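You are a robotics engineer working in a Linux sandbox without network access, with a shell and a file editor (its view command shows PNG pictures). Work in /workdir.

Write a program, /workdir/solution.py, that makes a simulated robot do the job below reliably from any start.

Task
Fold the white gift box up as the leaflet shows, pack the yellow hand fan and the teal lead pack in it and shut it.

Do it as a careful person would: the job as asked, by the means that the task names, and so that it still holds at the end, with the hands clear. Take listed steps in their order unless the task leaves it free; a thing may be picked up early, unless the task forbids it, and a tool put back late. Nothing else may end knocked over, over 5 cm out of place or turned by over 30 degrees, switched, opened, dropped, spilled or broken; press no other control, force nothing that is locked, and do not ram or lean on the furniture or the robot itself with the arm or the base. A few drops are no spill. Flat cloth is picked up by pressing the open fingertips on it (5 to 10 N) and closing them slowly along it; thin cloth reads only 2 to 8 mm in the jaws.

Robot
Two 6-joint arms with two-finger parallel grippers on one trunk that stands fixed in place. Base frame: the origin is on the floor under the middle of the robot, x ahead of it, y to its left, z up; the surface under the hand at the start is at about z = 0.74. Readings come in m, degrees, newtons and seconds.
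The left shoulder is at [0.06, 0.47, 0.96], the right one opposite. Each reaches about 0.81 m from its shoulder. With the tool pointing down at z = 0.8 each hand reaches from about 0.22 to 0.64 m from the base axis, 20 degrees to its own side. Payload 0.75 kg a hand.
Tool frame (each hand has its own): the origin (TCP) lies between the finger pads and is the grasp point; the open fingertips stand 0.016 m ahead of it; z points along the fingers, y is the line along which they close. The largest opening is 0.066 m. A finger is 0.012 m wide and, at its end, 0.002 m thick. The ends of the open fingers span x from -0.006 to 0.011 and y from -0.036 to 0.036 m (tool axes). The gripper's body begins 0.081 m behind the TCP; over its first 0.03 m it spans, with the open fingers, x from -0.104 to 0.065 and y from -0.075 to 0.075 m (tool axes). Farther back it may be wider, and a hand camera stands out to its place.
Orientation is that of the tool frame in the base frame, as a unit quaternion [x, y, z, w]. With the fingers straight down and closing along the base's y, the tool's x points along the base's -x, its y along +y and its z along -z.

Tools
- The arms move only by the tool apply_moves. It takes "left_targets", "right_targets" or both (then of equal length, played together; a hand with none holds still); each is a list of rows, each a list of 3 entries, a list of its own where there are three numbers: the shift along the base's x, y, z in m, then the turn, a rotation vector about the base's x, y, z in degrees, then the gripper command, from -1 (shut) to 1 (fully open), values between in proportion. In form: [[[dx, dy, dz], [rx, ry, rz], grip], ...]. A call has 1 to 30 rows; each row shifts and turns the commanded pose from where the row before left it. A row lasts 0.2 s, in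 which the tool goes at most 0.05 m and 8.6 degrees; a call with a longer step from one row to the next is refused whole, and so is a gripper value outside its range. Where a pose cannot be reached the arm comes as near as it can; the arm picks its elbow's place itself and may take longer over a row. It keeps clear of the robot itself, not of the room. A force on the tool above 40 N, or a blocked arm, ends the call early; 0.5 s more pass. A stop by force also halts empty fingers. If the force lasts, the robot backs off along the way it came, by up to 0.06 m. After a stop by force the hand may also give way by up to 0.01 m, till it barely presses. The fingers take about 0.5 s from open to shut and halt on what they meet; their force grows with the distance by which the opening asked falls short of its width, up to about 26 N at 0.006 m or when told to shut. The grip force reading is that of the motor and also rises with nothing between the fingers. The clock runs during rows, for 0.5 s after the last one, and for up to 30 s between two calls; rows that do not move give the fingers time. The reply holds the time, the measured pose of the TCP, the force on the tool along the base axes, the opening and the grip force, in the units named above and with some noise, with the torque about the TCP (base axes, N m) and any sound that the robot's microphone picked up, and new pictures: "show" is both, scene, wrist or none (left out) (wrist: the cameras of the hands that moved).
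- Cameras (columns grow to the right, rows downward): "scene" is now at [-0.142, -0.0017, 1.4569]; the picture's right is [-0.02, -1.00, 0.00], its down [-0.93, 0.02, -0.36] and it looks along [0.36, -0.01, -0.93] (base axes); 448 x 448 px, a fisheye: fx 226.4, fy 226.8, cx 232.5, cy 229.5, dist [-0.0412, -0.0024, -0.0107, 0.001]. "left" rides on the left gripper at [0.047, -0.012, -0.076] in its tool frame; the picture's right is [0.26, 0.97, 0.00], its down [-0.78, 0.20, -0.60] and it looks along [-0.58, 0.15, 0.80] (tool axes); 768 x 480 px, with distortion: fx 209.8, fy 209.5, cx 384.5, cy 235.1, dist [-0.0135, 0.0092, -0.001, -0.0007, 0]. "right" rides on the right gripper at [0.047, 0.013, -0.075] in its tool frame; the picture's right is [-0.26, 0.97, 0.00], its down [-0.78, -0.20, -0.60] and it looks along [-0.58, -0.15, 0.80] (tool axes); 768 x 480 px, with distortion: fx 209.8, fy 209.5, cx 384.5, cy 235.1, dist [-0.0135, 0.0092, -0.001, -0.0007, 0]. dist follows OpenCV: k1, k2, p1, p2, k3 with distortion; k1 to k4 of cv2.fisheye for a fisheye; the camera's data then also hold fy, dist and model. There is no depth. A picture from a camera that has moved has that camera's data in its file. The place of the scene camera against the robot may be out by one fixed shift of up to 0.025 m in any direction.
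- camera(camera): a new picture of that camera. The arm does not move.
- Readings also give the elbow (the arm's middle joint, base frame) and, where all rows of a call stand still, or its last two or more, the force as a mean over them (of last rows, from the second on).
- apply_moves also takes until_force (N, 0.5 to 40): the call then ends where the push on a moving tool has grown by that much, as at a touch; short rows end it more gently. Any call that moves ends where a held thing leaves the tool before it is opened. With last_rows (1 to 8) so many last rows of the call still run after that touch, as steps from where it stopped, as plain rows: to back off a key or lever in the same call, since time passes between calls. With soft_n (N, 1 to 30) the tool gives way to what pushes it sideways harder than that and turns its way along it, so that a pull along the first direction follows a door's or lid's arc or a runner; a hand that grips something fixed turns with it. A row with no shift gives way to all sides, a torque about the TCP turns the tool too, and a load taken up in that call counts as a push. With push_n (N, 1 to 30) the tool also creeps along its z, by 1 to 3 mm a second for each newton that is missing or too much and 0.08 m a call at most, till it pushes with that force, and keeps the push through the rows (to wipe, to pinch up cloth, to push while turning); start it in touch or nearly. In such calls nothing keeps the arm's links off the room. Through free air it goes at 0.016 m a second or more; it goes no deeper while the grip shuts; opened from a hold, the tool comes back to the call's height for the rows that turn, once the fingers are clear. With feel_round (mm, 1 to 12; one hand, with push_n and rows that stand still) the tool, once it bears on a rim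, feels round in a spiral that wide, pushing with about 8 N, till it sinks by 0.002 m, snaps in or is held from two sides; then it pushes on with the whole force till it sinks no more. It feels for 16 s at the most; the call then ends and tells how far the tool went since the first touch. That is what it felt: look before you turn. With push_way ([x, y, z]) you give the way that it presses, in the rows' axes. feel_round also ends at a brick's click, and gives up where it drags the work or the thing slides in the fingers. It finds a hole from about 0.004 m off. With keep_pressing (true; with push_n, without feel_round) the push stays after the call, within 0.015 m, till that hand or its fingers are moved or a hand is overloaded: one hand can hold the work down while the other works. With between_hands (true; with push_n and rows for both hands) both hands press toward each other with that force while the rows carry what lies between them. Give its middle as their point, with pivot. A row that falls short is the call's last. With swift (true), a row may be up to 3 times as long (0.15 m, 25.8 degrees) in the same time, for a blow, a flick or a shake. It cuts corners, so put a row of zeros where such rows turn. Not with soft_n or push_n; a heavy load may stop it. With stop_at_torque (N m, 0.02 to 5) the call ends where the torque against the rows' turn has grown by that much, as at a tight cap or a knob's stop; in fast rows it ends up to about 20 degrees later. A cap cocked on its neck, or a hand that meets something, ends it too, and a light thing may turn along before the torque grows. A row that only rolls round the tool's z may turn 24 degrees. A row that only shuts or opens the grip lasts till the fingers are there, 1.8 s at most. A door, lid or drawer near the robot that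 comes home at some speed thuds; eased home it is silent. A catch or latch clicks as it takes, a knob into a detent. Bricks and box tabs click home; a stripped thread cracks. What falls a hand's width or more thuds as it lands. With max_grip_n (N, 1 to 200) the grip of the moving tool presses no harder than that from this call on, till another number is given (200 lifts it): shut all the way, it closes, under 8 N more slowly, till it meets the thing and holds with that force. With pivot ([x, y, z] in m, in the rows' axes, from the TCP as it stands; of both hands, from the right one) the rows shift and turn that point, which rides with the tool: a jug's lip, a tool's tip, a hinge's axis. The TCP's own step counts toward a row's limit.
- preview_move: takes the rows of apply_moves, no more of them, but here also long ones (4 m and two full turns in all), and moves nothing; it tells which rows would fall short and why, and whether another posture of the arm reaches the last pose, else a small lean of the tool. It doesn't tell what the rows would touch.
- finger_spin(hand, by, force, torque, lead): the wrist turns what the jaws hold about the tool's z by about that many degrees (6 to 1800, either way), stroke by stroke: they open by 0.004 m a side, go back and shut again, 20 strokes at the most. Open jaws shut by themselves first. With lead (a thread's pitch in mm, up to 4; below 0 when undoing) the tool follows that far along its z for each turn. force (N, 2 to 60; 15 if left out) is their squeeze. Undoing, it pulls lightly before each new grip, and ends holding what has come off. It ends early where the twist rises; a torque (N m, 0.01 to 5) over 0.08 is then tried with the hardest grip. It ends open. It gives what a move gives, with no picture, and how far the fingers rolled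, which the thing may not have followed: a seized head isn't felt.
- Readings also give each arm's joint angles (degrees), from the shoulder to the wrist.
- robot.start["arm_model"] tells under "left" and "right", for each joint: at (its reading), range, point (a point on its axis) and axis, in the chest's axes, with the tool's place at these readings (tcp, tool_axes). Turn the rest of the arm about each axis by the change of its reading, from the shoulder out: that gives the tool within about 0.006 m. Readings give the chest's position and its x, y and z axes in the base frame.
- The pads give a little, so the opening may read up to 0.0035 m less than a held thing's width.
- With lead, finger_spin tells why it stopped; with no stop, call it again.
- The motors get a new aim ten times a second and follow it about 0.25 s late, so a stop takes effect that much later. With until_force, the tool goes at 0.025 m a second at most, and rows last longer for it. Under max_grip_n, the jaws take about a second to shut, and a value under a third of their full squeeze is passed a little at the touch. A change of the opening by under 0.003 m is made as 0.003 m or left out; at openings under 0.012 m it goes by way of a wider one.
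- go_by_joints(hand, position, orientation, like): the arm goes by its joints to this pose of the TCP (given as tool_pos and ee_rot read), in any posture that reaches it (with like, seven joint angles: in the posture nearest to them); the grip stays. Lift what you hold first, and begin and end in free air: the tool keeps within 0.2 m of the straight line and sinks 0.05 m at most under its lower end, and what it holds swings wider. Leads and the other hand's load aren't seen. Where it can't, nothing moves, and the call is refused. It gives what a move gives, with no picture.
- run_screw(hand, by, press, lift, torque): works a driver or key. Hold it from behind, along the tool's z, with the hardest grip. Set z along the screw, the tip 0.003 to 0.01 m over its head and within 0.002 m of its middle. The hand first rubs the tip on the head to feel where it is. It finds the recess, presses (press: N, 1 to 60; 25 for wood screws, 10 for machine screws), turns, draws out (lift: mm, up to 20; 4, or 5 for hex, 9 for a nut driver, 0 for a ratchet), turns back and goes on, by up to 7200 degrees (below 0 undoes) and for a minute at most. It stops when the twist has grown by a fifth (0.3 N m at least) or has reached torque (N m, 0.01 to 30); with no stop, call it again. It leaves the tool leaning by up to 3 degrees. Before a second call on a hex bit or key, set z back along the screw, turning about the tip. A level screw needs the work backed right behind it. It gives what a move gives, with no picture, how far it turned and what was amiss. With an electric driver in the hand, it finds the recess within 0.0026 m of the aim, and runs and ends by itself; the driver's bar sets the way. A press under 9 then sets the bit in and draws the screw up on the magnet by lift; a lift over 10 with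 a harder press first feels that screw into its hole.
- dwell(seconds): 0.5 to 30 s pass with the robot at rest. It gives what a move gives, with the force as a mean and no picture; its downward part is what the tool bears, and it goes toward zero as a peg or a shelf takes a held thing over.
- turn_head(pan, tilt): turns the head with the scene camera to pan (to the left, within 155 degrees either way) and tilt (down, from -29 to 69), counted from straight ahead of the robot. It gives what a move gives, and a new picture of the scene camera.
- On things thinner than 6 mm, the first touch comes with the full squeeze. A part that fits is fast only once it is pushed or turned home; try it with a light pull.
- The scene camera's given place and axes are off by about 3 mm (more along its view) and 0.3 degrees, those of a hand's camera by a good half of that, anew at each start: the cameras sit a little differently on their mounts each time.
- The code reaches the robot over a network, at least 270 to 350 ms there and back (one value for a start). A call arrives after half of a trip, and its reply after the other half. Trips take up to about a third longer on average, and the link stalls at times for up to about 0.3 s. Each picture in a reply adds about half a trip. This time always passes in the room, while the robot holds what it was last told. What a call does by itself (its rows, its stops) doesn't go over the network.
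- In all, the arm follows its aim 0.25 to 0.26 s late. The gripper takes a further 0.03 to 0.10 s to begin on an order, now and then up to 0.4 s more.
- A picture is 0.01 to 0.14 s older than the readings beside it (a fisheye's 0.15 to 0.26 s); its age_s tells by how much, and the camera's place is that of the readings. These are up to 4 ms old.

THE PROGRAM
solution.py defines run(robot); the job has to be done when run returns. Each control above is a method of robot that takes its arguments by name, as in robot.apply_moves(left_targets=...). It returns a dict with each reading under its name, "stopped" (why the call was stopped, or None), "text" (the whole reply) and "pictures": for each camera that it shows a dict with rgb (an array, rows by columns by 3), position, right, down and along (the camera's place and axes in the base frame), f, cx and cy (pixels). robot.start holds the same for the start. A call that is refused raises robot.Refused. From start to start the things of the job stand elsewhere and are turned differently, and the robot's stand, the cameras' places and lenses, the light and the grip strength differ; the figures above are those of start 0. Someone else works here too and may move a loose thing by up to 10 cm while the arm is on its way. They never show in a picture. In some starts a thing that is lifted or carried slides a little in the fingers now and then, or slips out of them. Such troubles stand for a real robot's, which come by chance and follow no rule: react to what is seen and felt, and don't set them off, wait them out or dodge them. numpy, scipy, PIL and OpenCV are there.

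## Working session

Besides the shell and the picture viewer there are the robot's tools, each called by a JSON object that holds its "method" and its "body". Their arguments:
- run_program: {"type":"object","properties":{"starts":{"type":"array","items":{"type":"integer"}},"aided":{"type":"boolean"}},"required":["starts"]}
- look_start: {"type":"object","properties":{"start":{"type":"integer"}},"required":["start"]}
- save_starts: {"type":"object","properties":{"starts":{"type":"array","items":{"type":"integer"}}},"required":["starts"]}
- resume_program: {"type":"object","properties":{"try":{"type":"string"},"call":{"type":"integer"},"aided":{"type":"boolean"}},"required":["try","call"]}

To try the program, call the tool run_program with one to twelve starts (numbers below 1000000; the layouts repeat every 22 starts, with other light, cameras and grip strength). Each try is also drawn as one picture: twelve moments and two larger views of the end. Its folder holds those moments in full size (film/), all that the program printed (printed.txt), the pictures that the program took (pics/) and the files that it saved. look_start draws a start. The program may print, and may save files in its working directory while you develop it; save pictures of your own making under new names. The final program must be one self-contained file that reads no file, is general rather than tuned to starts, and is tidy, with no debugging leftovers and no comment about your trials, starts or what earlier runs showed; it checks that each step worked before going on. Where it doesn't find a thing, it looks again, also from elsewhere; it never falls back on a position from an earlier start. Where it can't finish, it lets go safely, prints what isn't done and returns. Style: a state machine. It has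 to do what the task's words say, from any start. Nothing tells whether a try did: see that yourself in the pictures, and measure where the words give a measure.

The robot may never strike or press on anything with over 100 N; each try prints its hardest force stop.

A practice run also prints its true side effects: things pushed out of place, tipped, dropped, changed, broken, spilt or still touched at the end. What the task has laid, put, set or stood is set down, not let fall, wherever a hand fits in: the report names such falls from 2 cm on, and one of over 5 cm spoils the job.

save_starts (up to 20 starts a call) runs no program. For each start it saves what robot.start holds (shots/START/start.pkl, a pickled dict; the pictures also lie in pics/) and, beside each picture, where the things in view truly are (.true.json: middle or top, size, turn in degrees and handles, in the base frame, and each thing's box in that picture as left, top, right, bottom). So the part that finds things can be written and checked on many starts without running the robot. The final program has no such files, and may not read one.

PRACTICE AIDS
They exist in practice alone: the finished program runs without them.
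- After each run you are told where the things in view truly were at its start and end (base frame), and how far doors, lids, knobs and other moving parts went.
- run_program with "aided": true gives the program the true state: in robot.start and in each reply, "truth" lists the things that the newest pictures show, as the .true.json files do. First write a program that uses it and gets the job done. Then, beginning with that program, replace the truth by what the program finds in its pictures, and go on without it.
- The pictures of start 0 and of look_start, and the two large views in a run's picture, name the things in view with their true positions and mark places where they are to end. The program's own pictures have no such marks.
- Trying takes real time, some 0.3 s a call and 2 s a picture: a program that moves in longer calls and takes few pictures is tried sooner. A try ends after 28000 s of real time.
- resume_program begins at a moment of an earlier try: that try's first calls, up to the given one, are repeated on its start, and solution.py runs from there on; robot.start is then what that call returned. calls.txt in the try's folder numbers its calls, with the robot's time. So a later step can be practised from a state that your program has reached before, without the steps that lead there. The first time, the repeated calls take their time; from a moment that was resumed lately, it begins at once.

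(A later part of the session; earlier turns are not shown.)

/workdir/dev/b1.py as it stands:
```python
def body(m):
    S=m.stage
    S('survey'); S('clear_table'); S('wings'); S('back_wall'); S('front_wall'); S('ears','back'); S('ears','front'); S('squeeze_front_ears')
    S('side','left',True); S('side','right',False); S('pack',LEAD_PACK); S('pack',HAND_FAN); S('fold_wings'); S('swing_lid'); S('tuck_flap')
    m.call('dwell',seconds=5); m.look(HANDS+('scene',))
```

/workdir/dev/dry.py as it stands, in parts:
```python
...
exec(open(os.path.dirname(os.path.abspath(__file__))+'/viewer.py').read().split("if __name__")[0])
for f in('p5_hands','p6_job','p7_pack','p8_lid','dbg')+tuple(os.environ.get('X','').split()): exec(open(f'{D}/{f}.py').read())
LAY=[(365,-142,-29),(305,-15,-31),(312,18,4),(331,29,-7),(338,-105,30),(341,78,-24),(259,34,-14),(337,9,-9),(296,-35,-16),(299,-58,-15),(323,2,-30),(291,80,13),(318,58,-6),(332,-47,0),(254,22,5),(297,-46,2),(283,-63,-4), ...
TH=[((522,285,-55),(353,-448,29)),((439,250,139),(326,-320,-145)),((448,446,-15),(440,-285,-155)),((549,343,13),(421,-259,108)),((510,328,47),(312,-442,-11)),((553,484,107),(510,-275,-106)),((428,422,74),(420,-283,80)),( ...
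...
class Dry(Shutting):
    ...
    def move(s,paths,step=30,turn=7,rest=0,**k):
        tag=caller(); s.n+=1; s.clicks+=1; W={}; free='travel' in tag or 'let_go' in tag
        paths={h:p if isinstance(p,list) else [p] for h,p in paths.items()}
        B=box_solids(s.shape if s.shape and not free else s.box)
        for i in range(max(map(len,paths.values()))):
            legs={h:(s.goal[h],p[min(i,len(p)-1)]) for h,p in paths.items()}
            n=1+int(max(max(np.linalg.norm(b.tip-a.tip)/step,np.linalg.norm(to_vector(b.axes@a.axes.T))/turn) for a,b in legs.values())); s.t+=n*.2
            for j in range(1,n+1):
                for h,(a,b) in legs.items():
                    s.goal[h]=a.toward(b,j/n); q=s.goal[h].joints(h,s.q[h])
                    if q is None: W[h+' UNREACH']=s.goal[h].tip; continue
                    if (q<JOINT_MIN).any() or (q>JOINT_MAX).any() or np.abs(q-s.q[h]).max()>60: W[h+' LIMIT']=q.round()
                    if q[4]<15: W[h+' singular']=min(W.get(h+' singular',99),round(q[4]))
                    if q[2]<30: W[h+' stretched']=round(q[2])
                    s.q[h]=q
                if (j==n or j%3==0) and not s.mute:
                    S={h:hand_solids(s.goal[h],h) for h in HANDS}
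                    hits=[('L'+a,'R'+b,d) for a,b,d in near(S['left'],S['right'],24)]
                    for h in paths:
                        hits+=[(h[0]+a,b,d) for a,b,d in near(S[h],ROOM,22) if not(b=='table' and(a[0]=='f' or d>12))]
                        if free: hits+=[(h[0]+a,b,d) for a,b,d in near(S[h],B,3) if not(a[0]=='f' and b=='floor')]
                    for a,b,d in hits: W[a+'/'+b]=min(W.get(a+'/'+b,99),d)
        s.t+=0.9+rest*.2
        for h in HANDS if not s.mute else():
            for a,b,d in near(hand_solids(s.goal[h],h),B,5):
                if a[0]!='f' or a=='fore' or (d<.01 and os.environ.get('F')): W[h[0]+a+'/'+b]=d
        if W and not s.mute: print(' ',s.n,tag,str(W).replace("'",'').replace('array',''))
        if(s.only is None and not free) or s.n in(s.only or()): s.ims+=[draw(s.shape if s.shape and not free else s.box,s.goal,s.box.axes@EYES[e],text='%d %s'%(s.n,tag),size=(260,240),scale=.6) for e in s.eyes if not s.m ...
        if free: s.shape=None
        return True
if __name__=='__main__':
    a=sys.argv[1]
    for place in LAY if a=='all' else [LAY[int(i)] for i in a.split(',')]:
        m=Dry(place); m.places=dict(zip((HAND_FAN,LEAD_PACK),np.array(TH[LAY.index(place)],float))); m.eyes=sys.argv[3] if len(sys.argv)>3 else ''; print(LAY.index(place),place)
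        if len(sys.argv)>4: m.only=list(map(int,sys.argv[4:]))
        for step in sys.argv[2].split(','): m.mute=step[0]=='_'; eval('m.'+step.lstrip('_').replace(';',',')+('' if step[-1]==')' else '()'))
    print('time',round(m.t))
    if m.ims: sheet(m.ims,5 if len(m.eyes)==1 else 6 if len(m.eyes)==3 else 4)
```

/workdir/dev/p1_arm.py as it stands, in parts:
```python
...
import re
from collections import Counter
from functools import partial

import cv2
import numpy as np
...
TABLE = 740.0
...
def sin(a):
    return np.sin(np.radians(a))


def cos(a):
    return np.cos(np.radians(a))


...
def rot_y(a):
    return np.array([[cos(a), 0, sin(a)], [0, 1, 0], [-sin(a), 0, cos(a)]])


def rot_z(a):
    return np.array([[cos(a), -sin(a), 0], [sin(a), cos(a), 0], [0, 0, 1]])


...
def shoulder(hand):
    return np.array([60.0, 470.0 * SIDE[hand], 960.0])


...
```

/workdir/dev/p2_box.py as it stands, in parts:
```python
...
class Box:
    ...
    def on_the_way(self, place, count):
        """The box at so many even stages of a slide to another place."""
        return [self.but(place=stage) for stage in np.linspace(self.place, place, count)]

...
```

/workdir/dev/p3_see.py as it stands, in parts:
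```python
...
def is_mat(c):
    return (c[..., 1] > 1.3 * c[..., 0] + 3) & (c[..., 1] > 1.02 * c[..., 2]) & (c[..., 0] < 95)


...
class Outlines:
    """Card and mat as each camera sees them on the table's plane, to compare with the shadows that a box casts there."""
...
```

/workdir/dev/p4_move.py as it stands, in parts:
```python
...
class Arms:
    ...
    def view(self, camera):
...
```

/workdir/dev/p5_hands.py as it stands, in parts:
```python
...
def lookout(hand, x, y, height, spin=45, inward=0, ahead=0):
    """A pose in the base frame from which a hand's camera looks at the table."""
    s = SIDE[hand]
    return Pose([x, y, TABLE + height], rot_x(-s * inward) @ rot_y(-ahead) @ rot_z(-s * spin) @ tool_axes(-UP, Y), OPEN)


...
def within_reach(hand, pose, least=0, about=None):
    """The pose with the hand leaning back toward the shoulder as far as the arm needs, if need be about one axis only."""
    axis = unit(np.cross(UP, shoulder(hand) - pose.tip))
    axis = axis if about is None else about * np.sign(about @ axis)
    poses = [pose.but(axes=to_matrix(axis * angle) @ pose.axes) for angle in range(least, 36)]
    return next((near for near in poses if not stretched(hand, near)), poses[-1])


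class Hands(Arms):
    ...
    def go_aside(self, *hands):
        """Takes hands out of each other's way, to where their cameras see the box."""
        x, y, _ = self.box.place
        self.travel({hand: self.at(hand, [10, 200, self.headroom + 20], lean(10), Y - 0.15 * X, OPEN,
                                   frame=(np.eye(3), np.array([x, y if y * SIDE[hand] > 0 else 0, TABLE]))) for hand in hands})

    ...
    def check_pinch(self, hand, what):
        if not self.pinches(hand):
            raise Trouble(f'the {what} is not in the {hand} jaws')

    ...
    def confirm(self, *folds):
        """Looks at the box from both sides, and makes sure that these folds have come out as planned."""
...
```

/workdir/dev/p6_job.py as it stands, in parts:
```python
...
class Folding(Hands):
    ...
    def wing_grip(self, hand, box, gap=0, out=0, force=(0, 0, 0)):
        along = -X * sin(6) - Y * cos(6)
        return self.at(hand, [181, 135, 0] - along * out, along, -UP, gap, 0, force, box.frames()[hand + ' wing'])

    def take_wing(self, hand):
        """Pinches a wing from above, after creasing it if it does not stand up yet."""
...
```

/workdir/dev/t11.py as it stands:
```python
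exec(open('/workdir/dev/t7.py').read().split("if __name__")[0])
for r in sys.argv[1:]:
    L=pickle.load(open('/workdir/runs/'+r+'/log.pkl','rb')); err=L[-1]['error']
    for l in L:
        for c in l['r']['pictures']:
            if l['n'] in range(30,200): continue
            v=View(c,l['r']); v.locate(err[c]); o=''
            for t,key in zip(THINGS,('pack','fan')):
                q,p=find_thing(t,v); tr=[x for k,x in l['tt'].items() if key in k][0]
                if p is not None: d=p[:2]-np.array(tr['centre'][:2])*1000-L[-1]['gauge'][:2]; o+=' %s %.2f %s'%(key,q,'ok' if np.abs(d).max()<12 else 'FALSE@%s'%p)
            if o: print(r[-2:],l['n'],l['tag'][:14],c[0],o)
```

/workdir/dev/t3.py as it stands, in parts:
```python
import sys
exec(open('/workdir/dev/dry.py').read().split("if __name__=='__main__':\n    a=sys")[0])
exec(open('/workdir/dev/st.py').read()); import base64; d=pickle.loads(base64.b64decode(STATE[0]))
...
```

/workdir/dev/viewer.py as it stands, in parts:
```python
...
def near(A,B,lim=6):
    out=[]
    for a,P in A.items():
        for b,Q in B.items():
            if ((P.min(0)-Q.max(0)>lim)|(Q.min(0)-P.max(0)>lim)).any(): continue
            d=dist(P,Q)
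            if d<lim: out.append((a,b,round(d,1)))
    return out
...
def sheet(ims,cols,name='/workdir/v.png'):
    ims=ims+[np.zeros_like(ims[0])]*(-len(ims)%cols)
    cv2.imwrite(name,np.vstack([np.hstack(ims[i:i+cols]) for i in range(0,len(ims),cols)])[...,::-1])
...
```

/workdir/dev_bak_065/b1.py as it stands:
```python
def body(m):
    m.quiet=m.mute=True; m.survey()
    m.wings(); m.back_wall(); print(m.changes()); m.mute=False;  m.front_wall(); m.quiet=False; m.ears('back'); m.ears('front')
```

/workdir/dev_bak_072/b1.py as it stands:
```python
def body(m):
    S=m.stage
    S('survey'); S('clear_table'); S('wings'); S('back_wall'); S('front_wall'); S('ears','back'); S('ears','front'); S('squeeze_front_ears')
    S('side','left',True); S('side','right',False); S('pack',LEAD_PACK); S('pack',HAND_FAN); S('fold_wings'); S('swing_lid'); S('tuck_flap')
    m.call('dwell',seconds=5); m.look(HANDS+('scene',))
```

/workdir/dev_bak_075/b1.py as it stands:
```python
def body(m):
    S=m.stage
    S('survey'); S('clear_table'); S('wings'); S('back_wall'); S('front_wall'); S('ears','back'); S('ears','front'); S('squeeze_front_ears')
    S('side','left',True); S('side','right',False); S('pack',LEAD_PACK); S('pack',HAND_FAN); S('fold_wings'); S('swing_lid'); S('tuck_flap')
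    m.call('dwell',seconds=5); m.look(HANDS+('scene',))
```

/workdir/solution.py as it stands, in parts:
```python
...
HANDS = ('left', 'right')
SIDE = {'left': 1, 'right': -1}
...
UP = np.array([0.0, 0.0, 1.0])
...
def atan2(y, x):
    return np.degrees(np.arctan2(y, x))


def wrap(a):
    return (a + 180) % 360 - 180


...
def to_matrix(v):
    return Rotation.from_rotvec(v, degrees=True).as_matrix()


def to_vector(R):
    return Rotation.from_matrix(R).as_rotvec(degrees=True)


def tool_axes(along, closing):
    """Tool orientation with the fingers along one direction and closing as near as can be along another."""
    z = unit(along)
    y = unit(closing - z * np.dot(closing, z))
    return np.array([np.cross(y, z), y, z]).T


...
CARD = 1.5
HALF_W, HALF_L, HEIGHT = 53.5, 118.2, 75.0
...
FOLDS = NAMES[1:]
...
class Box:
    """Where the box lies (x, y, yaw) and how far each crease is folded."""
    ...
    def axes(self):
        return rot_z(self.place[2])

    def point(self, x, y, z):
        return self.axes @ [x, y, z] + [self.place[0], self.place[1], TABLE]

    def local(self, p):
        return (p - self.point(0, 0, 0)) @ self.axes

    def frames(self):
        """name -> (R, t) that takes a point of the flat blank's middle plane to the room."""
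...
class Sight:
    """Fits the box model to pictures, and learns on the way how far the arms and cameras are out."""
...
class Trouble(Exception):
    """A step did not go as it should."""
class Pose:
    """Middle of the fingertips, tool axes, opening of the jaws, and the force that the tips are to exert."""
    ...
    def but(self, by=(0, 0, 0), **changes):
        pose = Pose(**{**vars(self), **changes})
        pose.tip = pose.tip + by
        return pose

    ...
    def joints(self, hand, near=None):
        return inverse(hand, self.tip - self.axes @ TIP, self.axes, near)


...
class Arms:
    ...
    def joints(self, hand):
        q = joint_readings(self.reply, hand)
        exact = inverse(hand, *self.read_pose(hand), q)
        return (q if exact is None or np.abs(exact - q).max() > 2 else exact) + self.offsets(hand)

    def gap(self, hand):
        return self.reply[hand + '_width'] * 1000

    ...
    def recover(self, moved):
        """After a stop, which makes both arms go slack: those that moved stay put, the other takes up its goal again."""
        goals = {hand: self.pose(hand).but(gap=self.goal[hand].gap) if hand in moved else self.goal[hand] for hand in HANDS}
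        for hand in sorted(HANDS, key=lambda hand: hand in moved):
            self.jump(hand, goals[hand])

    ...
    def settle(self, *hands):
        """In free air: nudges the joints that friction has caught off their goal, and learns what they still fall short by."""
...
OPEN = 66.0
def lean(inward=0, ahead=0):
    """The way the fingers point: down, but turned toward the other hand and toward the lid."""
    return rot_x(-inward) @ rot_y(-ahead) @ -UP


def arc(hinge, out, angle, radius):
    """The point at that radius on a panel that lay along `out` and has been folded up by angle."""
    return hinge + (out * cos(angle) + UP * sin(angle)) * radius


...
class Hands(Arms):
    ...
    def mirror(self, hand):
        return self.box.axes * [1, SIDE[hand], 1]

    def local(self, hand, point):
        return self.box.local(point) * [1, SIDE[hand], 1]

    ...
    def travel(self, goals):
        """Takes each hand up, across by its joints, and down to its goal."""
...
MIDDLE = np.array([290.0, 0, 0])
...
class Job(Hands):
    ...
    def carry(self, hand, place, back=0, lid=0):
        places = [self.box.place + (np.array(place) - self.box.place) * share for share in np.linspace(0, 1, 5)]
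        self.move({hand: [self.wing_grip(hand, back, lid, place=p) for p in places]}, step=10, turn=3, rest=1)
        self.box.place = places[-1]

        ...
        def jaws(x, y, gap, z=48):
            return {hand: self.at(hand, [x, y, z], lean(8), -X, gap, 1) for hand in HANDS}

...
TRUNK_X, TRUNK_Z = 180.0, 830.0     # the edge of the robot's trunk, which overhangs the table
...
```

```bash
cd /workdir/dev; cat > p3t_things.py <<'E'

# ---------------------------------------------------------------- the things to pack
# A thing's frame: origin on the table under its middle, x along it (the fan's toward the end of its handle).

def is_yellow(c):
    """Colours here are relative to the mat's."""
    return (c[..., 0] > 1.7 * c[..., 1]) & (c[..., 2] < 0.88 * c[..., 1]) & (c[..., 1] > 0.55)


def is_teal(c):
    red, blue = c[..., 0] / (c[..., 1] + 0.01) - 1, c[..., 2] / (c[..., 1] + 0.01) - 1
    return (blue > 0.14) & (blue < 0.45) & (blue > 0.5 * red) & (red > 0.05) & (c[..., 1] > 0.9)


def block(*ends):
    """Corners of a block from its ends, each as x, half width, bottom and top."""
    return np.array([(x, y, z) for x, half, *heights in ends for y in (-half, half) for z in heights], float)


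def drum(centre, tilt, *rings):
    """Points round a drum from its rings, each as height along the axis and radius."""
    a = np.arange(0, 360, 20)
    return np.vstack([np.c_[r * cos(a), r * sin(a), np.full(len(a), h)] for h, r in rings]) @ rot_y(tilt).T + centre


@dataclass(eq=False)
class Thing:
    name: str
    colour: Callable
    parts: list     # convex solids
    yaws: tuple     # turns after which it looks the same
    grip: tuple     # where the fingertips go
    width: float    # across the jaws
    clear: float    # how far from the middle of the table it is out of the way
    bed: tuple      # its place in the box: x, y, yaw
    prop: float     # how high over the floor it is let go
    cant: tuple     # how it is tipped then
    nudge: float    # how far it is pushed toward the back wall, to leave room for the flap

    def solids(self, place):
        return [part @ rot_z(place[2]).T + [place[0], place[1], TABLE] for part in self.parts]


# The pack lies across the box, and the handle of the head-heavy fan rests on it.
LEAD_PACK = Thing('lead pack', is_teal, [block((-45, 12, 0, 22), (45, 12, 0, 22))], yaws=(0, 180),
                  grip=(0, 0, 7), width=23, clear=320, bed=(1, 56, 180), prop=3, cant=(-14, 0, 0), nudge=10)
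HAND_FAN = Thing('hand fan', is_yellow, [drum((-58.6, 0, 33.5), 13, (-27.5, 27), (27.5, 30)), block((-32, 16, 12, 42), (78, 16, 0, 25))],
                 yaws=(0,), grip=(-4, 0, 14), width=33, clear=400, bed=(5, 0, 90), prop=8, cant=(0, -11, 0), nudge=0)
THINGS = (LEAD_PACK, HAND_FAN)
TABLE_XS, TABLE_YS = np.arange(170, 660, 3.0), np.arange(-660, 660, 3.0)


def outline_sum(solids, view, evidence):
    """The sum of the evidence within the outline of the solids, and the outline's area, in pixels."""
    hulls = [view.pixels(solid) for solid in solids]
    corner = np.floor(np.vstack(hulls).min(0)) - 1
    size = np.clip(np.ceil(np.vstack(hulls).max(0)) + 2 - corner, 1, 600).astype(int)
    zoom = int(np.clip(240 // size.max(), 1, 6))
    mask = np.zeros(size[::-1] * zoom, np.uint8)
    for hull in hulls:
        points = np.clip(((hull - corner + 0.5) * zoom - 0.5) * 16, -20000, 20000).astype(np.int32)
        cv2.fillConvexPoly(mask, cv2.convexHull(points), 1, shift=4)
    mask = cv2.resize(mask.astype(np.float32), tuple(size), interpolation=cv2.INTER_AREA)
    window = cv2.warpAffine(evidence, np.c_[np.eye(2), -corner], tuple(size), flags=cv2.INTER_NEAREST)
    return float((mask * window).sum()), float(mask.sum())


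def climb(score, place):
    """Shifts and turns a place, in ever smaller steps, for as long as its score grows."""
    best = score(place)
    for size in (12, 6, 3, 1.5, 0.7):
        for _ in range(10):
            steps = np.vstack([rot_z(place[2]).T * [1, 1, 0.8], [[-sin(place[2]), cos(place[2]), turn] for turn in (1, -1)]]) * size
            tries = place + np.vstack([steps, -steps])
            scores = list(map(score, tries))
            if max(scores) <= best:
                break
            best, place = max(scores), tries[int(np.argmax(scores))]
    return place


def find_thing(thing, view, near=None):
    """How well a picture shows a thing (up to 1), and its place (x, y, yaw); with near, it is sought only round there."""
    coloured = thing.colour(view.rgb / view.mat).astype(np.float32)
    evidence = np.where(coloured, 1, -1.0 * is_mat(view.rgb)).astype(np.float32)
    x, y = np.meshgrid(TABLE_XS, TABLE_YS, indexing='ij')
    pixels = np.clip(view.pixels(np.stack([x, y, np.full_like(x, TABLE + 20)], -1)), -50, 2000).astype(np.float32)
    blob = cv2.remap(coloured, pixels[..., 0], pixels[..., 1], cv2.INTER_NEAREST) > 0
    if near is not None:
        blob &= np.hypot(x - near[0], y - near[1]) < 240
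    _, labels = cv2.connectedComponents(cv2.dilate(blob.astype(np.uint8), np.ones((5, 5))))
    sizes = np.bincount(labels[blob], minlength=1)
    if sizes.max() < 40:
        return 0, None

    def score(place):
        return outline_sum(thing.solids(place), view, evidence)[0]

    middle = np.c_[x[blob], y[blob]][labels[blob] == sizes.argmax()].mean(0)
    starts = sorted((np.array([*middle, yaw]) for yaw in range(0, 360 // len(thing.yaws), 20)), key=score)
    place = max((climb(score, start) for start in starts[-5:]), key=score)
    solids = thing.solids(place)
    within, area = outline_sum(solids, view, coloured)
    spilt = outline_sum([1.5 * solid - 0.5 * solid.mean(0) for solid in solids], view, coloured)[0] - within
    return (score(place) - spilt) / (area + 1), place

E
python3 - <<'E'
s=open('p1_arm.py').read().replace('from collections import Counter\n','from collections import Counter\nfrom collections.abc import Callable\nfrom dataclasses import dataclass\n'); open('p1_arm.py','w').write(s)
E
timeout 550 python3 t11.py 075_start24 | cut -c1-110
```

```text
24 3 survey<survey s  pack 0.79 ok fan 0.72 ok
24 4 survey<survey l  fan 0.84 ok
24 5 survey<survey r  pack 0.73 ok
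24 6 survey<survey r  pack 0.78 ok fan 0.70 ok
24 6 survey<survey l  pack 0.92 ok fan 0.46 FALSE@[ 748. -400.  190.]
24 7 survey<survey r  fan 0.71 ok
24 7 survey<survey l  pack 0.83 ok
24 8 survey<survey r  pack 0.36 ok
24 8 survey<survey l  pack 0.23 FALSE@[ 474. -271.   28.] fan 0.20 ok
24 9 survey<survey r  pack 0.01 FALSE@[166. 141.  90.] fan 0.32 ok
24 9 survey<survey l  pack 0.87 ok fan 0.50 FALSE@[ 724. -384.  199.]
24 11 take<park r  pack 0.73 ok fan 0.08 FALSE@[ 679. -442.  279.]
24 206 take<pack l  pack 0.03 FALSE@[465. 675. 180.] fan 0.88 ok
24 222 look<look s  pack 0.18 FALSE@[ 316. -590.    2.] fan 0.78 FALSE@[378.  -6.  89.]
24 223 look<look l  pack 0.07 FALSE@[192. -17.  91.] fan 0.13 FALSE@[325.   3. 230.]
24 236 look<look s  pack 0.18 FALSE@[274. 665.   0.] fan 0.81 FALSE@[382.  -7.  86.]
24 237 look<look l  pack 0.07 FALSE@[351.  59.  47.] fan 0.50 FALSE@[357. -58.  99.]
24 238 look<look r  pack 0.06 FALSE@[164. 131.  89.] fan 0.60 ok
24 260 look<look l  pack 0.36 FALSE@[374.   7. 182.]
24 261 look<look r  pack 0.27 FALSE@[406. 138.  63.] fan 0.28 FALSE@[ 776. -433.   93.]
24 262 look<look s  pack 0.15 FALSE@[ 317. -592.    2.]
```

```bash
cd /workdir/dev; python3 - <<'E'
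s=open('p3t_things.py').read()
s=s.replace('''    solids = thing.solids(place)
''','''    if place[0] > TABLE_XS[-1]:
        return 0, None
    solids = thing.solids(place)
''');open('p3t_things.py','w').write(s)
E
cat > p7_pack.py <<'E'

# ---------------------------------------------------------------- packing

GRIPPER_CORNERS = np.array([(x, s * y, -z) for s in (1, -1) for x, y, z in (
    (-104, 22, 104), (65, 22, 88), (-33, 75, 94), (28, 75, 94), (-32, 56, 66), (32, 56, 66))])
LOW, HIGH = 18, 102     # how high a thing is carried over the table, and over the box's walls


def strain(hand, pose):
    """How ill a pose suits the arm: a wrist near its stop or straight, a stretched elbow, or a gripper near the trunk."""
    q = pose.joints(hand)
    if q is None:
        return 1000
    corners = pose.tip + GRIPPER_CORNERS @ pose.axes.T
    room = np.hypot(np.maximum(corners[:, 0] - TRUNK_X, 0), np.maximum(corners[:, 2] - TRUNK_Z, 0)).min()
    return abs(q[5]) / 10 + 5 * np.maximum([2 * (abs(q[5]) - 160), 45 - q[2], 18 - q[4], 2 * (26 - room)], 0).sum()


class Grip:
    """A hand's way to hold a thing that lies at `place`: which way round (flip, 1 or -1), and leaning how far outward."""

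    def __init__(self, hand, thing, place, flip, away):
        self.hand, self.thing, self.place, self.away = hand, thing, place, away
        self.axes = to_matrix(rot_z(-place[2]) @ Y * away) @ tool_axes(lean(0, -10), Y * flip)
        self.tip = thing.grip + 25 * abs(self.axes[2, 1]) * UP

    def pose(self, place, gap=0, rise=0, cant=(0, 0, 0)):
        R = rot_z(place[2])
        return Pose([place[0], place[1], TABLE + rise] + R @ self.tip, R @ to_matrix(cant) @ self.axes, gap)


def best_grip(thing, place, goals, cant):
    """Of the ways to hold a thing and the goals to set it down at, those that suit the arm best."""
    def awkwardness(way):
        grip, goal = way
        return 3 * grip.away + strain(hand, grip.pose(grip.place)) + strain(hand, grip.pose(goal, cant=cant))

    hand = 'left' if place[1] > 0 else 'right'
    grips = [Grip(hand, thing, place + [0, 0, turn], flip, away) for turn in thing.yaws for flip in (1, -1) for away in (0, 12, 22)]
    return min(((grip, goal) for grip in grips for goal in goals), key=awkwardness)


class Packing(Folding):

    def __init__(self, robot):
        super().__init__(robot)
        self.places = {}    # where each thing was last seen or put
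        self.load = None    # the grip on the thing that is carried

    def seek(self, thing):
        """Where a thing lies, as the cameras see it from one place or another."""
        for x, y, spin in ((330, 380, 0), (380, 160, 0), (460, 480, 45), (330, 300, 90)):
            self.travel({hand: lookout(hand, x, y * s, 230, spin) for hand, s in SIDE.items()})
            quality, place = max((find_thing(thing, self.view(camera)) for camera in CAMERAS), key=lambda find: find[0])
            if quality > 0.45:
                return place
        raise Trouble(f'the {thing.name} is nowhere to be seen')

    def locate(self, thing):
        if thing not in self.places:
            self.places[thing] = self.seek(thing)
        return self.places[thing]

    def lies_still(self, grip, slack):
        """Has the hand's camera find the thing, and tells whether it lies where the grip expects it."""
        thing = grip.thing
        quality, seen = find_thing(thing, self.view(grip.hand), grip.place)
        if quality < 0.25:
            self.places.pop(thing, None)
            return False
        turn = wrap((seen[2] - grip.place[2]) * len(thing.yaws)) / len(thing.yaws)
        shift = np.linalg.norm(seen[:2] - grip.place[:2])
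        self.places[thing] = grip.place = np.array([*seen[:2], grip.place[2] + turn])
        return shift < slack and abs(turn) < slack

    def take(self, thing, goals, cant=(0, 0, 0)):
        """Picks a thing up so that it can be set down at one of the goals. Gives the grip and that goal."""
        for _ in range(8):
            grip, goal = best_grip(thing, self.locate(thing), goals, cant)
            hand, above = grip.hand, grip.pose(grip.place, OPEN, 62)
            now = self.goal[hand]
            if np.linalg.norm(above.tip - now.tip) > 45 or np.linalg.norm(to_vector(above.axes @ now.axes.T)) > 25:
                self.travel({hand: above})
            else:
                self.move({hand: above}, rest=2)
            if not self.lies_still(grip, 7):
                continue
            self.move({hand: grip.pose(grip.place, OPEN, 45)})
            self.settle(hand)
            if not self.lies_still(grip, 6):
                continue
            self.move({hand: [grip.pose(grip.place, gap) for gap in (thing.width + 26, 0)]}, step=12, rest=4)
            if self.holds(grip):
                self.load = grip
                del self.places[thing]
                return grip, goal
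            self.move({hand: [grip.pose(grip.place, OPEN, rise) for rise in (0, 0, 62)]}, step=15)
        raise Trouble(f'the {thing.name} could not be picked up')

    def holds(self, grip):
        return abs(self.gap(grip.hand) - grip.thing.width) < 7

    def bear(self, grip, path, **options):
        """Moves a held thing, and makes sure that it is still in the jaws."""
        self.move({grip.hand: path}, **options)
        if not self.holds(grip):
            raise Trouble(f'the {grip.thing.name} has slipped out of the jaws')

    def fetch(self, grip, goal):
        """Carries a thing low over the table, turning it the way that the wrist can go."""
        hand, place = grip.hand, grip.place
        before, after = (grip.pose(at).joints(hand) for at in (place, goal))
        if after is None:
            raise Trouble('a pose is out of reach')
        turn, turned = wrap(goal[2] - place[2]), SIDE[hand] * (after - before) @ [-1, 0, 0, 0, 0, 1]
        end = [*goal[:2], place[2] + turn + 360 * round((turned - turn) / 360)]
        self.bear(grip, grip.pose(place, 0, LOW), step=8)
        self.bear(grip, [grip.pose(stage, 0, LOW) for stage in np.linspace(place, end, 7)[1:]], step=25)

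    def lower(self, grip, pose):
        """Lowers a thing toward a pose till it is borne, which is sooner if it has slid in the jaws. Gives the pose reached."""
        for rise in (11, 5, 0):
            self.bear(grip, pose.but(rise * UP), step=5, rest=1)
            early = self.pose(grip.hand).tip[2] - self.goal[grip.hand].tip[2]
            if early > 2.5:
                return pose.but((rise + early) * UP)
        return pose

    def release(self, grip, pose):
        """Opens the jaws a little, and draws them back along the fingers and up."""
        pose = pose.but(gap=self.gap(grip.hand) + 10)
        self.move({grip.hand: pose}, rest=2)
        self.load = None
        back = pose.but(-35 * pose.axes[:, 2])
        self.move({grip.hand: [back, back.but(65 * UP)]}, step=15, rest=1)

    def put_down(self, grip, place):
        self.settle(grip.hand)
        self.release(grip, self.lower(grip, grip.pose(place, 0, 1)))
        self.places[grip.thing] = place

    def in_the_way(self, thing):
        """Whether a thing lies where the hands will work, or where the blank passes on its way to the middle."""
        place = self.locate(thing)
        points = np.vstack(thing.solids(place))
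        swept = any((np.abs(box.local(points)[:, :2]) < [80, 295]).all(1).any() for box in self.box.on_the_way(MIDDLE, 6))
        return swept or np.abs(points[:, 1]).min() < thing.clear or place[0] < TRUNK_X + 130

    def clear_table(self):
        for thing in filter(self.in_the_way, THINGS):
            y = np.sign(self.places[thing][1]) * (thing.clear + 55)
            grip, goal = self.take(thing, [np.array([420, y, yaw]) for yaw in (0, 180)])
            self.fetch(grip, goal)
            self.put_down(grip, goal)

    def in_box(self, x, y, yaw):
        return np.array([*self.box.point(x, y, 0)[:2], self.box.place[2] + yaw])

    def pack(self, thing):
        grip, bed = self.take(thing, [self.in_box(*thing.bed)], thing.cant)
        hand, beside = grip.hand, self.in_box(0, 260 * SIDE[grip.hand], thing.bed[2])

        def at(place, rise):
            return grip.pose(place, 0, rise + CARD + thing.prop, thing.cant)

        self.fetch(grip, beside)
        self.bear(grip, [at(beside, HIGH), at(bed, HIGH)], step=35)
        self.settle(hand)
        self.bear(grip, [at(bed, 40), at(bed, 18)], step=12, rest=1)
        pose = self.lower(grip, at(bed, 0))
        if thing.nudge:
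            pose = pose.but(self.box.axes @ X * thing.nudge)
            self.bear(grip, pose, step=4, rest=2)
        self.release(grip, pose)
        self.confirm()

E
cat > p8_lid.py <<'E'

# ---------------------------------------------------------------- shutting
# The left hand works the lid while the right one holds the box. Lid angles here are counted from the table behind
# the box: 90 is upright and 180 shut. The lid has no catch: the spring of the flap against the front wall holds it.

LID_HINGE, LID = np.array([HALF_W, 0, HEIGHT + CARD / 2]), 104.5
STAND = np.array([374.0, 0, 0])


class Shutting(Packing):

    def lid_frames(self, lid, flap=0, box=None):
        return (box or self.box).but({'lid': lid - 90, 'flap': flap}).frames()

    def wing_jaws(self, hand, lid, y, gap, under=0, box=None):
        """The jaws astride the lid and a wing from the side, with one finger that far under the lid."""
        return self.at(hand, [188, y, -CARD / 2 - under], -Y, UP, gap, -1, frame=self.lid_frames(lid, box=box)['lid'])

    def flap_grip(self, lid, flap, gap=0, out=0):
        return self.at('left', [271, 95 + out, 0], -Y, UP, gap, frame=self.lid_frames(lid, flap)['flap'])

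    def astride(self, point, tool, finger, force):
        """Open jaws over the edge between lid and flap, with the front (1) or the rear (-1) fingertip at the point."""
        along = arc(0, X, tool, 1) * cos(27) - Y * sin(27)
        return self.at('left', point - 22 * Y + 2.8 * UP, along, arc(0, X, tool - 90, 1), OPEN, finger, force)

    def on_flap(self, lid, flap, reach, push=0):
        inward = arc(0, X, lid + flap + 90, 1)
        return self.astride(arc(arc(LID_HINGE, X, lid, LID), X, lid + flap, reach) - inward * CARD / 2, 270, 1, inward * push)

    def on_lid(self, lid, tool, reach, push=0):
        inward = arc(0, X, lid + 90, 1)
        return self.astride(arc(LID_HINGE, X, lid, reach) - inward * CARD / 2, tool, -1, inward * push)

    def roof_angles(self):
        """The lid's angle and the flap's fold, from the two fingertips that squeeze them."""
        def touching(hinge, tip):
            x, _, z = tip - hinge
            return atan2(z, x) % 360 + atan2(2.7, np.hypot(x, z))

        pose = self.pose('left')
        front, rear = sorted((self.box.local(pose.tip + s * pose.axes[:, 1] * pose.gap / 2) for s in (1, -1)), key=lambda tip: tip[0])
        lid = touching(LID_HINGE, rear)
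        return lid, touching(arc(LID_HINGE, X, lid, LID), front) - lid

    def fold_wings(self):
        """Squeezes both wings onto the lid, sets the box square by them, and raises the lid."""
        def clamp(hand, lid, box=None):
            return self.wing_jaws(hand, lid, 84, 10, box=box)

        lid = self.box.folds['lid'] + 90
        self.plan = self.box.but({'lid': -36}, STAND)
        self.travel({hand: self.wing_jaws(hand, lid, 160, 58, 14) for hand in HANDS})
        self.move({hand: [self.wing_jaws(hand, lid, 104, 58, 14), self.wing_jaws(hand, lid + 10, 84, 44), clamp(hand, max(lid, 22))]
                   for hand in HANDS}, step=10, rest=3)
        self.move({hand: [clamp(hand, 22, box) for box in self.box.on_the_way(STAND, 4)] for hand in HANDS}, step=6, turn=2, rest=1)
        self.move({hand: [clamp(hand, angle, self.plan) for angle in (33, 44, 55)] for hand in HANDS}, step=8, rest=1)
        self.box = self.plan
        self.unclamp_wing('left')
        self.box.folds.update({'left wing': 90, 'right wing': 160})
        self.look(['scene', 'left'], place_doubt=(6, 6, 3), folds={'lid': 5})
        self.box.folds['right wing'] = 90
        if abs(self.box.folds['lid'] + 36) > 15:
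            raise Trouble('the lid has not come up')

    def unclamp_wing(self, hand):
        self.move({hand: [self.wing_jaws(hand, 55, *at) for at in ((84, 44, 3), (112, 50, 6), (160, 50, 6))]}, step=8, sliding=True)

    def hold_rim(self):
        """Presses the right side wall down by its front end, out of the wing's way."""
        rim = self.at('right', [-45, 108, HEIGHT + 7.5], lean(67), -X)
        self.move({'right': [self.at('right', [-30, 140, 170], lean(30), -X), rim.but(self.mirror('right') @ [0, 15, 25]), rim.but(10 * UP)]}, rest=1)
        self.settle('right')
        self.move({'right': [rim, rim.but(force=-11 * UP)]}, step=4, rest=1)

    def swing_lid(self):
        """Takes the lid over by the flap, and swings it over the box while creasing the flap."""
        grip = partial(self.flap_grip, 55, self.box.folds['flap'])
        self.move({'left': grip(60, 60)}, rest=1)
        self.settle('left')
        self.move({'left': [grip(60), grip()]}, step=12, rest=3)
        self.check_pinch('left', 'flap')
        self.plan = self.box.but({'lid': 10, 'flap': 47})
        self.unclamp_wing('right')
        self.hold_rim()
        for angles in ((75, 20), (95, 50), (108, 75), (116, 98), (108, 75), (102, 58)):
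            self.move({'left': self.flap_grip(*angles)}, step=10, rest=1)
            self.check_pinch('left', 'flap')
        self.move({'left': [self.flap_grip(100, 54, 50, out) for out in (0, 45)]}, step=15, rest=1)
        self.box = self.plan

    def tuck_flap(self):
        """Squeezes flap and lid together till the flap clears the front wall, and lowers the flap into the box."""
        self.look(CAMERAS, place_doubt=(5, 5, 2), folds={'lid': 5, 'flap': 5})
        rest = np.array([self.box.folds['lid'] + 90, self.box.folds['flap']])
        self.plan = self.box.but({'lid': 90, 'flap': 90})
        first = self.on_flap(*rest, 48)
        self.move({'left': [self.goal['left'].but(60 * UP), first.but(32 * UP), first.but(18 * UP)]}, rest=1)
        self.settle('left')
        self.move({'left': first}, step=6)
        for *angles, reach, push in ((101, 50, 49, 0.3), (110, 58, 50, 0.6), (117, 70, 52, 1.1), (119, 85, 53, 1.7), (120, 100, 54, 2.1)):
            self.move({'left': self.on_flap(*np.maximum(angles, rest), reach, push)}, step=6, rest=1, sliding=True)
        self.move({'left': self.goal['left'].but(gap=42)}, rest=6, sliding=True, max_grip_n=6)
        lid, flap = self.roof_angles()
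        if flap < 105:
            raise Trouble('the flap is not folded far enough to clear the front wall')
        roof = self.pose('left').but(gap=42, force=self.box.axes @ [0.3, 0, -1.2])
        for angle in np.linspace(lid, 147, 4)[1:]:
            self.move({'left': roof.turned(self.box.point(*LID_HINGE), self.box.axes @ Y * (lid - angle))}, step=6, rest=1, sliding=True)
        if self.roof_angles()[0] < 132:
            raise Trouble('the lid is stuck')
        self.move({'left': [self.on_lid(153, 288, 62, 1.5), self.on_lid(158, 280, 75, 1.5)]}, step=6, rest=1, sliding=True, max_grip_n=200)
        rim = self.goal['right'].but(force=(0, 0, 0))
        self.move({'right': [rim, rim.but(self.mirror('right') @ [0, 40, 30])]}, step=15)

    def press_lid(self):
        """Presses the lid shut, and sees from above it that it stays so."""
        self.plan = self.box.but({'lid': 90, 'flap': 90})
        for stage in ((165, 275, 80, 1.5), (175, 272, 80, 2), (180, 270, 80, 4), (180, 270, 80, 10)):
            self.move({'left': self.on_lid(*stage)}, step=6, rest=1, sliding=True)
            if self.pose('left').tip[2] - self.goal['left'].tip[2] > 15:
                raise Trouble('the lid does not go down')
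        self.call('dwell', seconds=3)
        self.move({'left': self.goal['left'].but(60 * UP, force=(0, 0, 0))}, step=10, rest=2)
        self.confirm('lid')
        x, y, _ = self.box.place
        self.travel({hand: lookout(hand, x + 40, y + 170 * s, 135, 85) for hand, s in SIDE.items()})
        self.look(HANDS, place_doubt=(5, 5, 2), folds={'lid': 8})
        self.go_aside(*HANDS)
        if self.box.folds['lid'] < 85:
            raise Trouble('the lid has sprung open')

    def return_to_lid(self):
        """Picks the state to go on from by how the lid stands, and puts the hands where that state needs them."""
        if self.box.folds['lid'] > 55:
            self.travel({'left': self.on_lid(145, 275, 80)})
            return 'press the lid shut'
        if self.box.folds['lid'] > -5 and self.box.folds['flap'] > 30:
            self.hold_rim()
            return 'tuck the flap in'
        return 'fold the wings in'

E
cat > p9_run.py <<'E'

# ---------------------------------------------------------------- the state machine

class Job(Shutting):

    def back_off(self):
        """Puts back what is carried, lets go of the box, and draws both hands back along their fingers."""
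        self.recover(HANDS)
        grip, self.load = self.load, None
        if grip and self.holds(grip):
            self.travel({grip.hand: grip.pose(grip.place, 0, LOW)})
            self.put_down(grip, grip.place)
        paths = {}
        for hand in HANDS:
            pose = self.pose(hand).but(gap=min(self.gap(hand) + 16, OPEN))
            paths[hand] = [pose, pose.but(-60 * pose.axes[:, 2] * (pose.tip[2] < TABLE + 250))]
        self.move({hand: path[0] for hand, path in paths.items()}, rest=2, sliding=True, max_grip_n=200)
        self.move(paths, step=15, sliding=True)
        if self.box:
            self.go_aside(*HANDS)

    def regroup(self):
        """After trouble: backs off, finds out how the box stands now, and fetches it back if it has strayed."""
        self.back_off()
        if self.box:
            changing = [name for name in FOLDS if abs(self.plan.folds[name] - self.box.folds[name]) > 15]
            self.inspect(CAMERAS, changing, trust=0)
            strayed = (np.abs(self.box.place - WORK) > [30, 35, 10]).any()
            if strayed and self.box.folds['back'] > 62 and self.box.folds['lid'] < -60:
                self.take_wing(self.far)
                self.carry(self.far, WORK)
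                self.confirm()


def step(action, *arguments):
    return lambda job: action(job, *arguments)


# state: (action, next state, state after trouble). An action raises Trouble where a check fails, and may name the next state.
STATES = {
    'find the box': (Job.survey, 'clear the table', None),
    'clear the table': (Job.clear_table, 'centre the flat box', None),
    'centre the flat box': (Job.centre_blank, 'fold the back wall', None),
    'fold the back wall': (Job.fold_back_wall, 'fold the front wall', None),
    'fold the front wall': (Job.fold_front_wall, 'turn in the back ears', None),
    'turn in the back ears': (step(Job.turn_in_ears, 'back'), 'turn in the front ears', None),
    'turn in the front ears': (step(Job.turn_in_ears, 'front'), 'squeeze the front ears', None),
    'squeeze the front ears': (Job.squeeze_front_ears, 'fold the left side', None),
    'fold the left side': (step(Job.fold_side, 'left'), 'fold the right side', None),
    'fold the right side': (step(Job.fold_side, 'right'), 'pack the lead pack', None),
    'pack the lead pack': (step(Job.pack, LEAD_PACK), 'pack the hand fan', None),
    'pack the hand fan': (step(Job.pack, HAND_FAN), 'fold the wings in', None),
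    'fold the wings in': (Job.fold_wings, 'swing the lid over', 'return to the lid'),
    'swing the lid over': (Job.swing_lid, 'tuck the flap in', 'return to the lid'),
    'tuck the flap in': (Job.tuck_flap, 'press the lid shut', 'return to the lid'),
    'press the lid shut': (Job.press_lid, None, 'return to the lid'),
    'return to the lid': (Job.return_to_lid, 'fold the wings in', None),
}
TRIES = 4


def still_to_do(state):
    return [state] + still_to_do(STATES[state][1]) if state else []


def run(robot):
    job, state, troubles, upset = Job(robot), 'find the box', Counter(), False
    while state and troubles[state] < TRIES:
        action, following, fallback = STATES[state]
        try:
            if upset:
                job.regroup()
            upset = False
            state = action(job) or following
        except Trouble as trouble:
            print(f'Trouble in "{state}": {trouble}.')
            troubles[state] += 1
            upset = True
            if troubles[state] < TRIES:
                state = fallback or state
    if state is None:
        print('Done: the box is folded, packed and shut.')
        return
    try:
        job.back_off()
    except Trouble as trouble:
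        print(f'The hands could not be taken clear: {trouble}.')
    print('Not done: ' + ', '.join(still_to_do(state)) + '.')
E
cat > dbg.py <<'E'

import pickle,time,traceback,sys,base64
np.set_printoptions(precision=1,suppress=True,linewidth=200)
def short(n): return n if ' ' not in n else ''.join(w[0] for w in n.split())
TN={'back wall':'back','front wall':'front','lid':'lid','tuck flap':'flap'}
for _h in HANDS:
    for a,b in(('front ear','front ear'),('back ear','back ear'),('lid wing','wing'),('outer wall','outer'),('wall top','top'),('inner wall','inner')): TN[_h+' '+a]=_h+' '+b
def caller():
    f=sys._getframe(2); n=[]
    while f and len(n)<2:
        if f.f_code.co_name[0]not in'_<' and f.f_code.co_name not in('move','call','view','body','run','run_path','act','go_aside','inspect','roof_angles','lies_still','pinches'): n.append(f.f_code.co_name[:10])
        f=f.f_back
    return '<'.join(n)
OUT=[]; M=[]
def log(*a): OUT.append(' '.join(map(str,a)))
Plain=Job; _ft=find_thing; _print=print
def find_thing(t,v,near=None):
    q,p=_ft(t,v,near); m=M[0]; tr=[x for k,x in m.tt.items() if t.name.split()[-1] in k]
    log('  . seen',t.name,v.name,'%.2f'%q,p,'err %s'%(p[:2]-m.gauge[:2]-np.array(tr[0]['centre'][:2])*1000) if tr and p is not None else ''); return q,p
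def print(*a): log('>>',*a); _print(*a)
class Job(Plain):
    KEEP=('aim','lean','trim','clicks','latched','near','far','creased','tf','tb','tt','gauge')
    def __init__(s,robot):
        s.n0=0; s.log=[]; s.tag=''; s.tf={}; s.tb=None; s.last={}; s.tt={}; s.gauge=np.zeros(3); M[:]=[s]; s.hook=None
        Plain.__init__(s,robot); s.t0=time.time(); s.truth(robot.start)
        if 'STATE' in globals(): s.restore(*STATE)
        body(s)
    @property
    def n(s): return s.n0+len(s.log)
    def truth(s,r):
        for t in r.get('truth') or []:
            n=t['name'].replace('white gift box','').strip(); s.tt[n]=t
            if 'now' in t: s.tf[TN.get(n,n)]=t['now']
            if n=='': s.tb=(round(t['centre'][0]*1000),round(t['centre'][1]*1000),t['yaw']+90,t.get('tilt'))
    def changes(s):
        now={short(k):round(v) for k,v in s.tf.items()}; now['box']=s.tb
        for n,t in s.tt.items():
            if 'fan' in n or 'pack' in n: now[n.split()[-1]]=tuple(round(c*1000) for c in t['centre'])+(round(t['yaw']),round(t.get('tilt') or 0))
        d={k:v for k,v in now.items() if (s.last.get(k) is None or np.abs(np.array(v[:5],float)-s.last[k]).max()>1.5 if k in('box','fan','pack') else abs(v-s.last.get(k,0))>1)}; s.last.update(d)
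        return ' '.join('%s=%s'%kv for kv in sorted(d.items())).replace(', ',',')
    def call(s,control,**a):
        s.tag=caller()
        if s.hook: s.hook(s,control,a)
        r=Plain.call(s,control,**a); s.truth(r)
        s.log.append(dict(tag=s.tag,control=control,r=r,goal={h:vars(g) for h,g in s.goal.items()},error=dict(s.sight.error),tf=dict(s.tf),tb=s.tb,tt=dict(s.tt),n=s.n+1,gauge=s.gauge,state=pickle.dumps(s.state())))
        snd=[l for l in r['text'].split('\n') if 'sound' in l or 'click' in l or 'hear' in l or 'reach' in l]
        if snd or r['stopped']: log('  !!',s.n,r['stopped'],snd)
        return r
    def move(s,paths,**k):
        Plain.move(s,paths,**k); c=s.changes() if s.tb else ''; t=''
        for h in paths:
            if s.box is None: break
            p=s.pose(h); e=(p.tip-s.goal[h].tip)@s.mirror(h)
            if 'travel' not in s.tag or np.abs(e).max()>6: t+=' %s e%s'%(h[0],e.round().astype(int))+(' w%.1f'%p.gap if s.goal[h].gap<10 and p.gap>.3 else '')
        if t or c: log('#%d'%s.n,s.tag+t,'|',c)
    def pinches(s,h):
        ok=Plain.pinches(s,h)
        if not ok: log('  . MISSED',caller())
        return ok
    def roof_angles(s):
        r=Plain.roof_angles(s); log('  . roof %.0f %.0f'%r); return r
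    def tell(s,what):
        b=s.box
        if s.log: s.log[-1]['state']=pickle.dumps(s.state())
        log('  '+what,s.n,'t%.0f'%s.reply['time_s'],b.place.round(),'err %s'%(b.place-s.gauge-s.tb[:3]) if s.tb else '',' '.join('%s=%.0f'%(short(f),a)+('/%.0f'%s.tf[f] if f in s.tf else '') for f,a in b.folds.items() if abs(a)>5 and f not in s.latched))
    def fit(s,views,box,*a,**k):
        n=Plain.fit(s,views,box,*a,**k); s.fits=getattr(s,'fits',[])[-2:]+[(n,box,views)]; return n
    def look(s,*a,**k): Plain.look(s,*a,**k); s.tell('look(%d)'%s.fits[-1][0])
    def inspect(s,cameras,*a,**k):
        s.fits=[]; Plain.inspect(s,cameras,*a,**k); O=Outlines(s.fits[0][2])
        s.tell('insp(%s)'%' '.join('%d+%d%s'%(n,O.score(b),'*'*(b is s.box)) for n,b,_ in s.fits))
    def state(s):
        d={k:getattr(s,k) for k in s.KEEP}
        d.update(goal={h:vars(g) for h,g in s.goal.items()},error=s.sight.error,box=s.box and vars(s.box),plan=s.plan and vars(s.plan),same=s.box is s.plan,places={t.name:p for t,p in s.places.items()}); return d
    def restore(s,blob,n):
        d=pickle.loads(base64.b64decode(blob)); s.n0=n
        s.goal={h:Pose(**g) for h,g in d['goal'].items()}; s.sight.error=d['error']; s.box=Box(**d['box']); s.plan=s.box if d.get('same',1) else Box(**d['plan'])
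        vars(s).update({k:d[k] for k in s.KEEP if k in d}); s.places={t:d['places'][t.name] for t in THINGS if d['places'].get(t.name) is not None}; s.changes()
        if 'latched' not in d: s.latched={f for f,a in s.box.folds.items() if a==90 and f not in('lid','flap') and 'wing' not in f}
    def done(s):
        if s.log: s.log[-1]['state']=pickle.dumps(s.state())
        pickle.dump(s.log,open('log.pkl','wb')); open('dbg.txt','w').write('\n'.join(OUT)+'\n'); _print('n%d'%s.n,'real %.0f'%(time.time()-s.t0),s.tb,'lid=%.0f'%s.tf.get('lid',0))
_fit=Sight.fit
def fit_logged(s,*a,**k):
    n=_fit(s,*a,**k)
    if k.get('learn'):
        m=M[0]; m.gauge=a[1].place-m.tb[:3] if m.tb else m.gauge; log('  survey',n,a[1].place,'gauge',m.gauge)
    return n
Sight.fit=fit_logged
def wrap_state(name,action):
    def act(job):
        log('==',name,job.n,'t%.0f'%job.reply['time_s'])
        if job.log: job.log[-1]['state']=pickle.dumps(job.state())
        return action(job)
    return act
for _k,(_a,*_r) in list(STATES.items()): STATES[_k]=(wrap_state(_k,_a),*_r)
def begin(state,until=None):
    STATES['find the box']=(lambda job:state,None,None)
    if until: STATES[until]=(STATES[until][0],None,STATES[until][2])
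_run=run
def run(robot):
    try: _run(robot)
    except Exception: print(traceback.format_exc().strip().split('\n')[-1][:200],[f.name+':%d'%f.lineno for f in traceback.extract_tb(sys.exc_info()[2])][1:])
    finally: M[0].done()
E
echo 'def body(m): pass' > b1.py; cd ..; ./mr b1; python3 -m pyflakes solution.py 2>/dev/null | head; cat dev/p[1-9]*_*.py | wc
```

```text
   1685   10699   83926
```

```bash
cd /workdir; python3 - <<'E'
s=open('dev/dry.py').read()
s=s.replace("for f in('p5_hands','p6_job','p7_pack','p8_lid','dbg')+tuple(os.environ.get('X','').split()): exec(open(f'{D}/{f}.py').read())",
"""for f in('p5_hands','p6_job','p7_pack','p8_lid','p9_run'): exec(open(f'{D}/{f}.py').read())
np.set_printoptions(precision=0,suppress=True,linewidth=200)
exec('def caller'+open(D+'/dbg.py').read().split('def caller')[1].split('OUT=')[0])""")
i=s.index('def find_thing'); j=s.index('    def move(')
s=s[:i]+'''class Dry(Job):
    def __init__(s,place):
        s.box=s.plan=Box(place); s.clicks=0; s.ims=[]; s.t=0; s.n=0; s.eyes=''; s.only=None; s.shape=None; s.mute=False; s.places={}; s.latched=set(); s.creased=set(); s.load=None
        s.near,s.far=sorted(HANDS,key=lambda h:np.linalg.norm(s.wing_grip(h,s.box).tip-shoulder(h)))
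        s.goal={h:lookout(h,310,SIDE[h]*130+np.clip(place[1],-60,60),110,50,30) for h in HANDS}; s.q={h:s.goal[h].joints(h) for h in HANDS}
        s.reply={'text':'click','stopped':None}
    def pose(s,h): return s.goal[h]
    def settle(s,*a): pass
    def recover(s,*a): pass
    def view(s,c): return s
    def seek(s,t):
        for x,y,spin in((330,380,0),(380,160,0),(460,480,45),(330,300,90))[:int(os.environ.get('S',1))]: s.travel({h:lookout(h,x,y*k,230,spin) for h,k in SIDE.items()})
        return s.true[t]
    def lies_still(s,*a): return True
    def holds(s,*a): return True
    def roof_angles(s): return 135,120
    def gap(s,h): return max(s.goal[h].gap,9)
    def call(s,*a,**k): pass
    def look(s,*a,**k): pass
    def inspect(s,*a,**k): s.box=s.plan
'''+s[j:]
s=s.replace("free='travel' in tag or 'let_go' in tag","free='travel' in tag or 'let_go' in tag; s.shape=None if free else s.plan if 0 else None")
s=s.replace("if a[0]!='f' or a=='fore' or (d<.01 and os.environ.get('F')): W[h[0]+a+'/'+b]=d","if os.environ.get('F') and(a[0]!='f' or a=='fore'): W[h[0]+a+'/'+b]=d")
i=s.index("if __name__=='__main__'")
s=s[:i]+'''if __name__=='__main__':
    a=sys.argv[1]
    for place in LAY if a=='all' else [LAY[int(i)] for i in a.split(',')]:
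        m=Dry(place); m.true=dict(zip((HAND_FAN,LEAD_PACK),np.array(TH[LAY.index(place)],float))); m.eyes=sys.argv[3] if len(sys.argv)>3 else ''; print(LAY.index(place),place)
        if len(sys.argv)>4: m.only=list(map(int,sys.argv[4:]))
        names=still_to_do('clear the table'); loud=sys.argv[2].split(',')
        for k,name in enumerate(names):
            m.mute=not any(w in name for w in loud); STATES[name][0](m)
            if not any(w in n for w in loud for n in names[k+1:]): break
    print('time',round(m.t))
    if m.ims: sheet(m.ims,5 if len(m.eyes)==1 else 6 if len(m.eyes)==3 else 4)
'''
open('dev/dry.py','w').write(s)
E
time timeout 500 python3 -u dev/dry.py 1 "e" | cut -c1-200
```

```text
1 (305, -15, -31)
  35 let_go<centre_bla {lf+1/back: 0.0, lf-1/back: 0.0}
  55 crease_bac<fold_back_ {left singular: 15}
  73 carry<fold_back_ {left stretched: 29}
  75 travel<hold {lf-1/back: 0.0, lf-1/lid: 0.2}
  80 scoop<fold_front {Lcam/Rf+1: 18.9}
  82 fold_front {Lcam/Rcam: 19.0}
  83 fold_front {Lcam/Rcam: 19.0}
  84 fold_front {Lcam/Rcam: 19.0}
  87 let_go<fold_front {lf-1/back: 0.0, lf-1/lid: 0.3}
  90 travel<pinch_ears {lf+1/left wing: 1.3, rf-1/right wing: 1.3}
  197 bear<pack {left stretched: 23}
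  198 bear<pack {left stretched: 29}
  203 release<pack {left stretched: 23}
  240 travel<confirm {lf-1/flap: 0.0}
time 601
real	0m9.319s
user	0m7.246s
sys	0m0.188s
```

```bash
cd /workdir; python3 - <<'E'
s=open('dev/p7_pack.py').read()
s=s.replace("self.bear(grip, [at(beside, HIGH), at(bed, HIGH)], step=35)","self.bear(grip, [at(beside, HIGH), within_reach(hand, at(bed, HIGH))], step=35)")
s=s.replace("self.move({grip.hand: [back, back.but(65 * UP)]}, step=15, rest=1)","self.move({grip.hand: [back, within_reach(grip.hand, back.but(65 * UP))]}, step=15, rest=1)")
open('dev/p7_pack.py','w').write(s)
E
S=4 timeout 100 python3 -u dev/dry.py 3 "clear" | cut -c1-200; dev/dall 0,1,2,3,4,5,6,7,8,9,10,11,12,13,14,15,16,17,18,19,20,21 "clear,pack" | awk '/^[0-9]/{h=$1;next}{print h":"$0}'
```

```text
3 (331, 29, -7)
time 67
```

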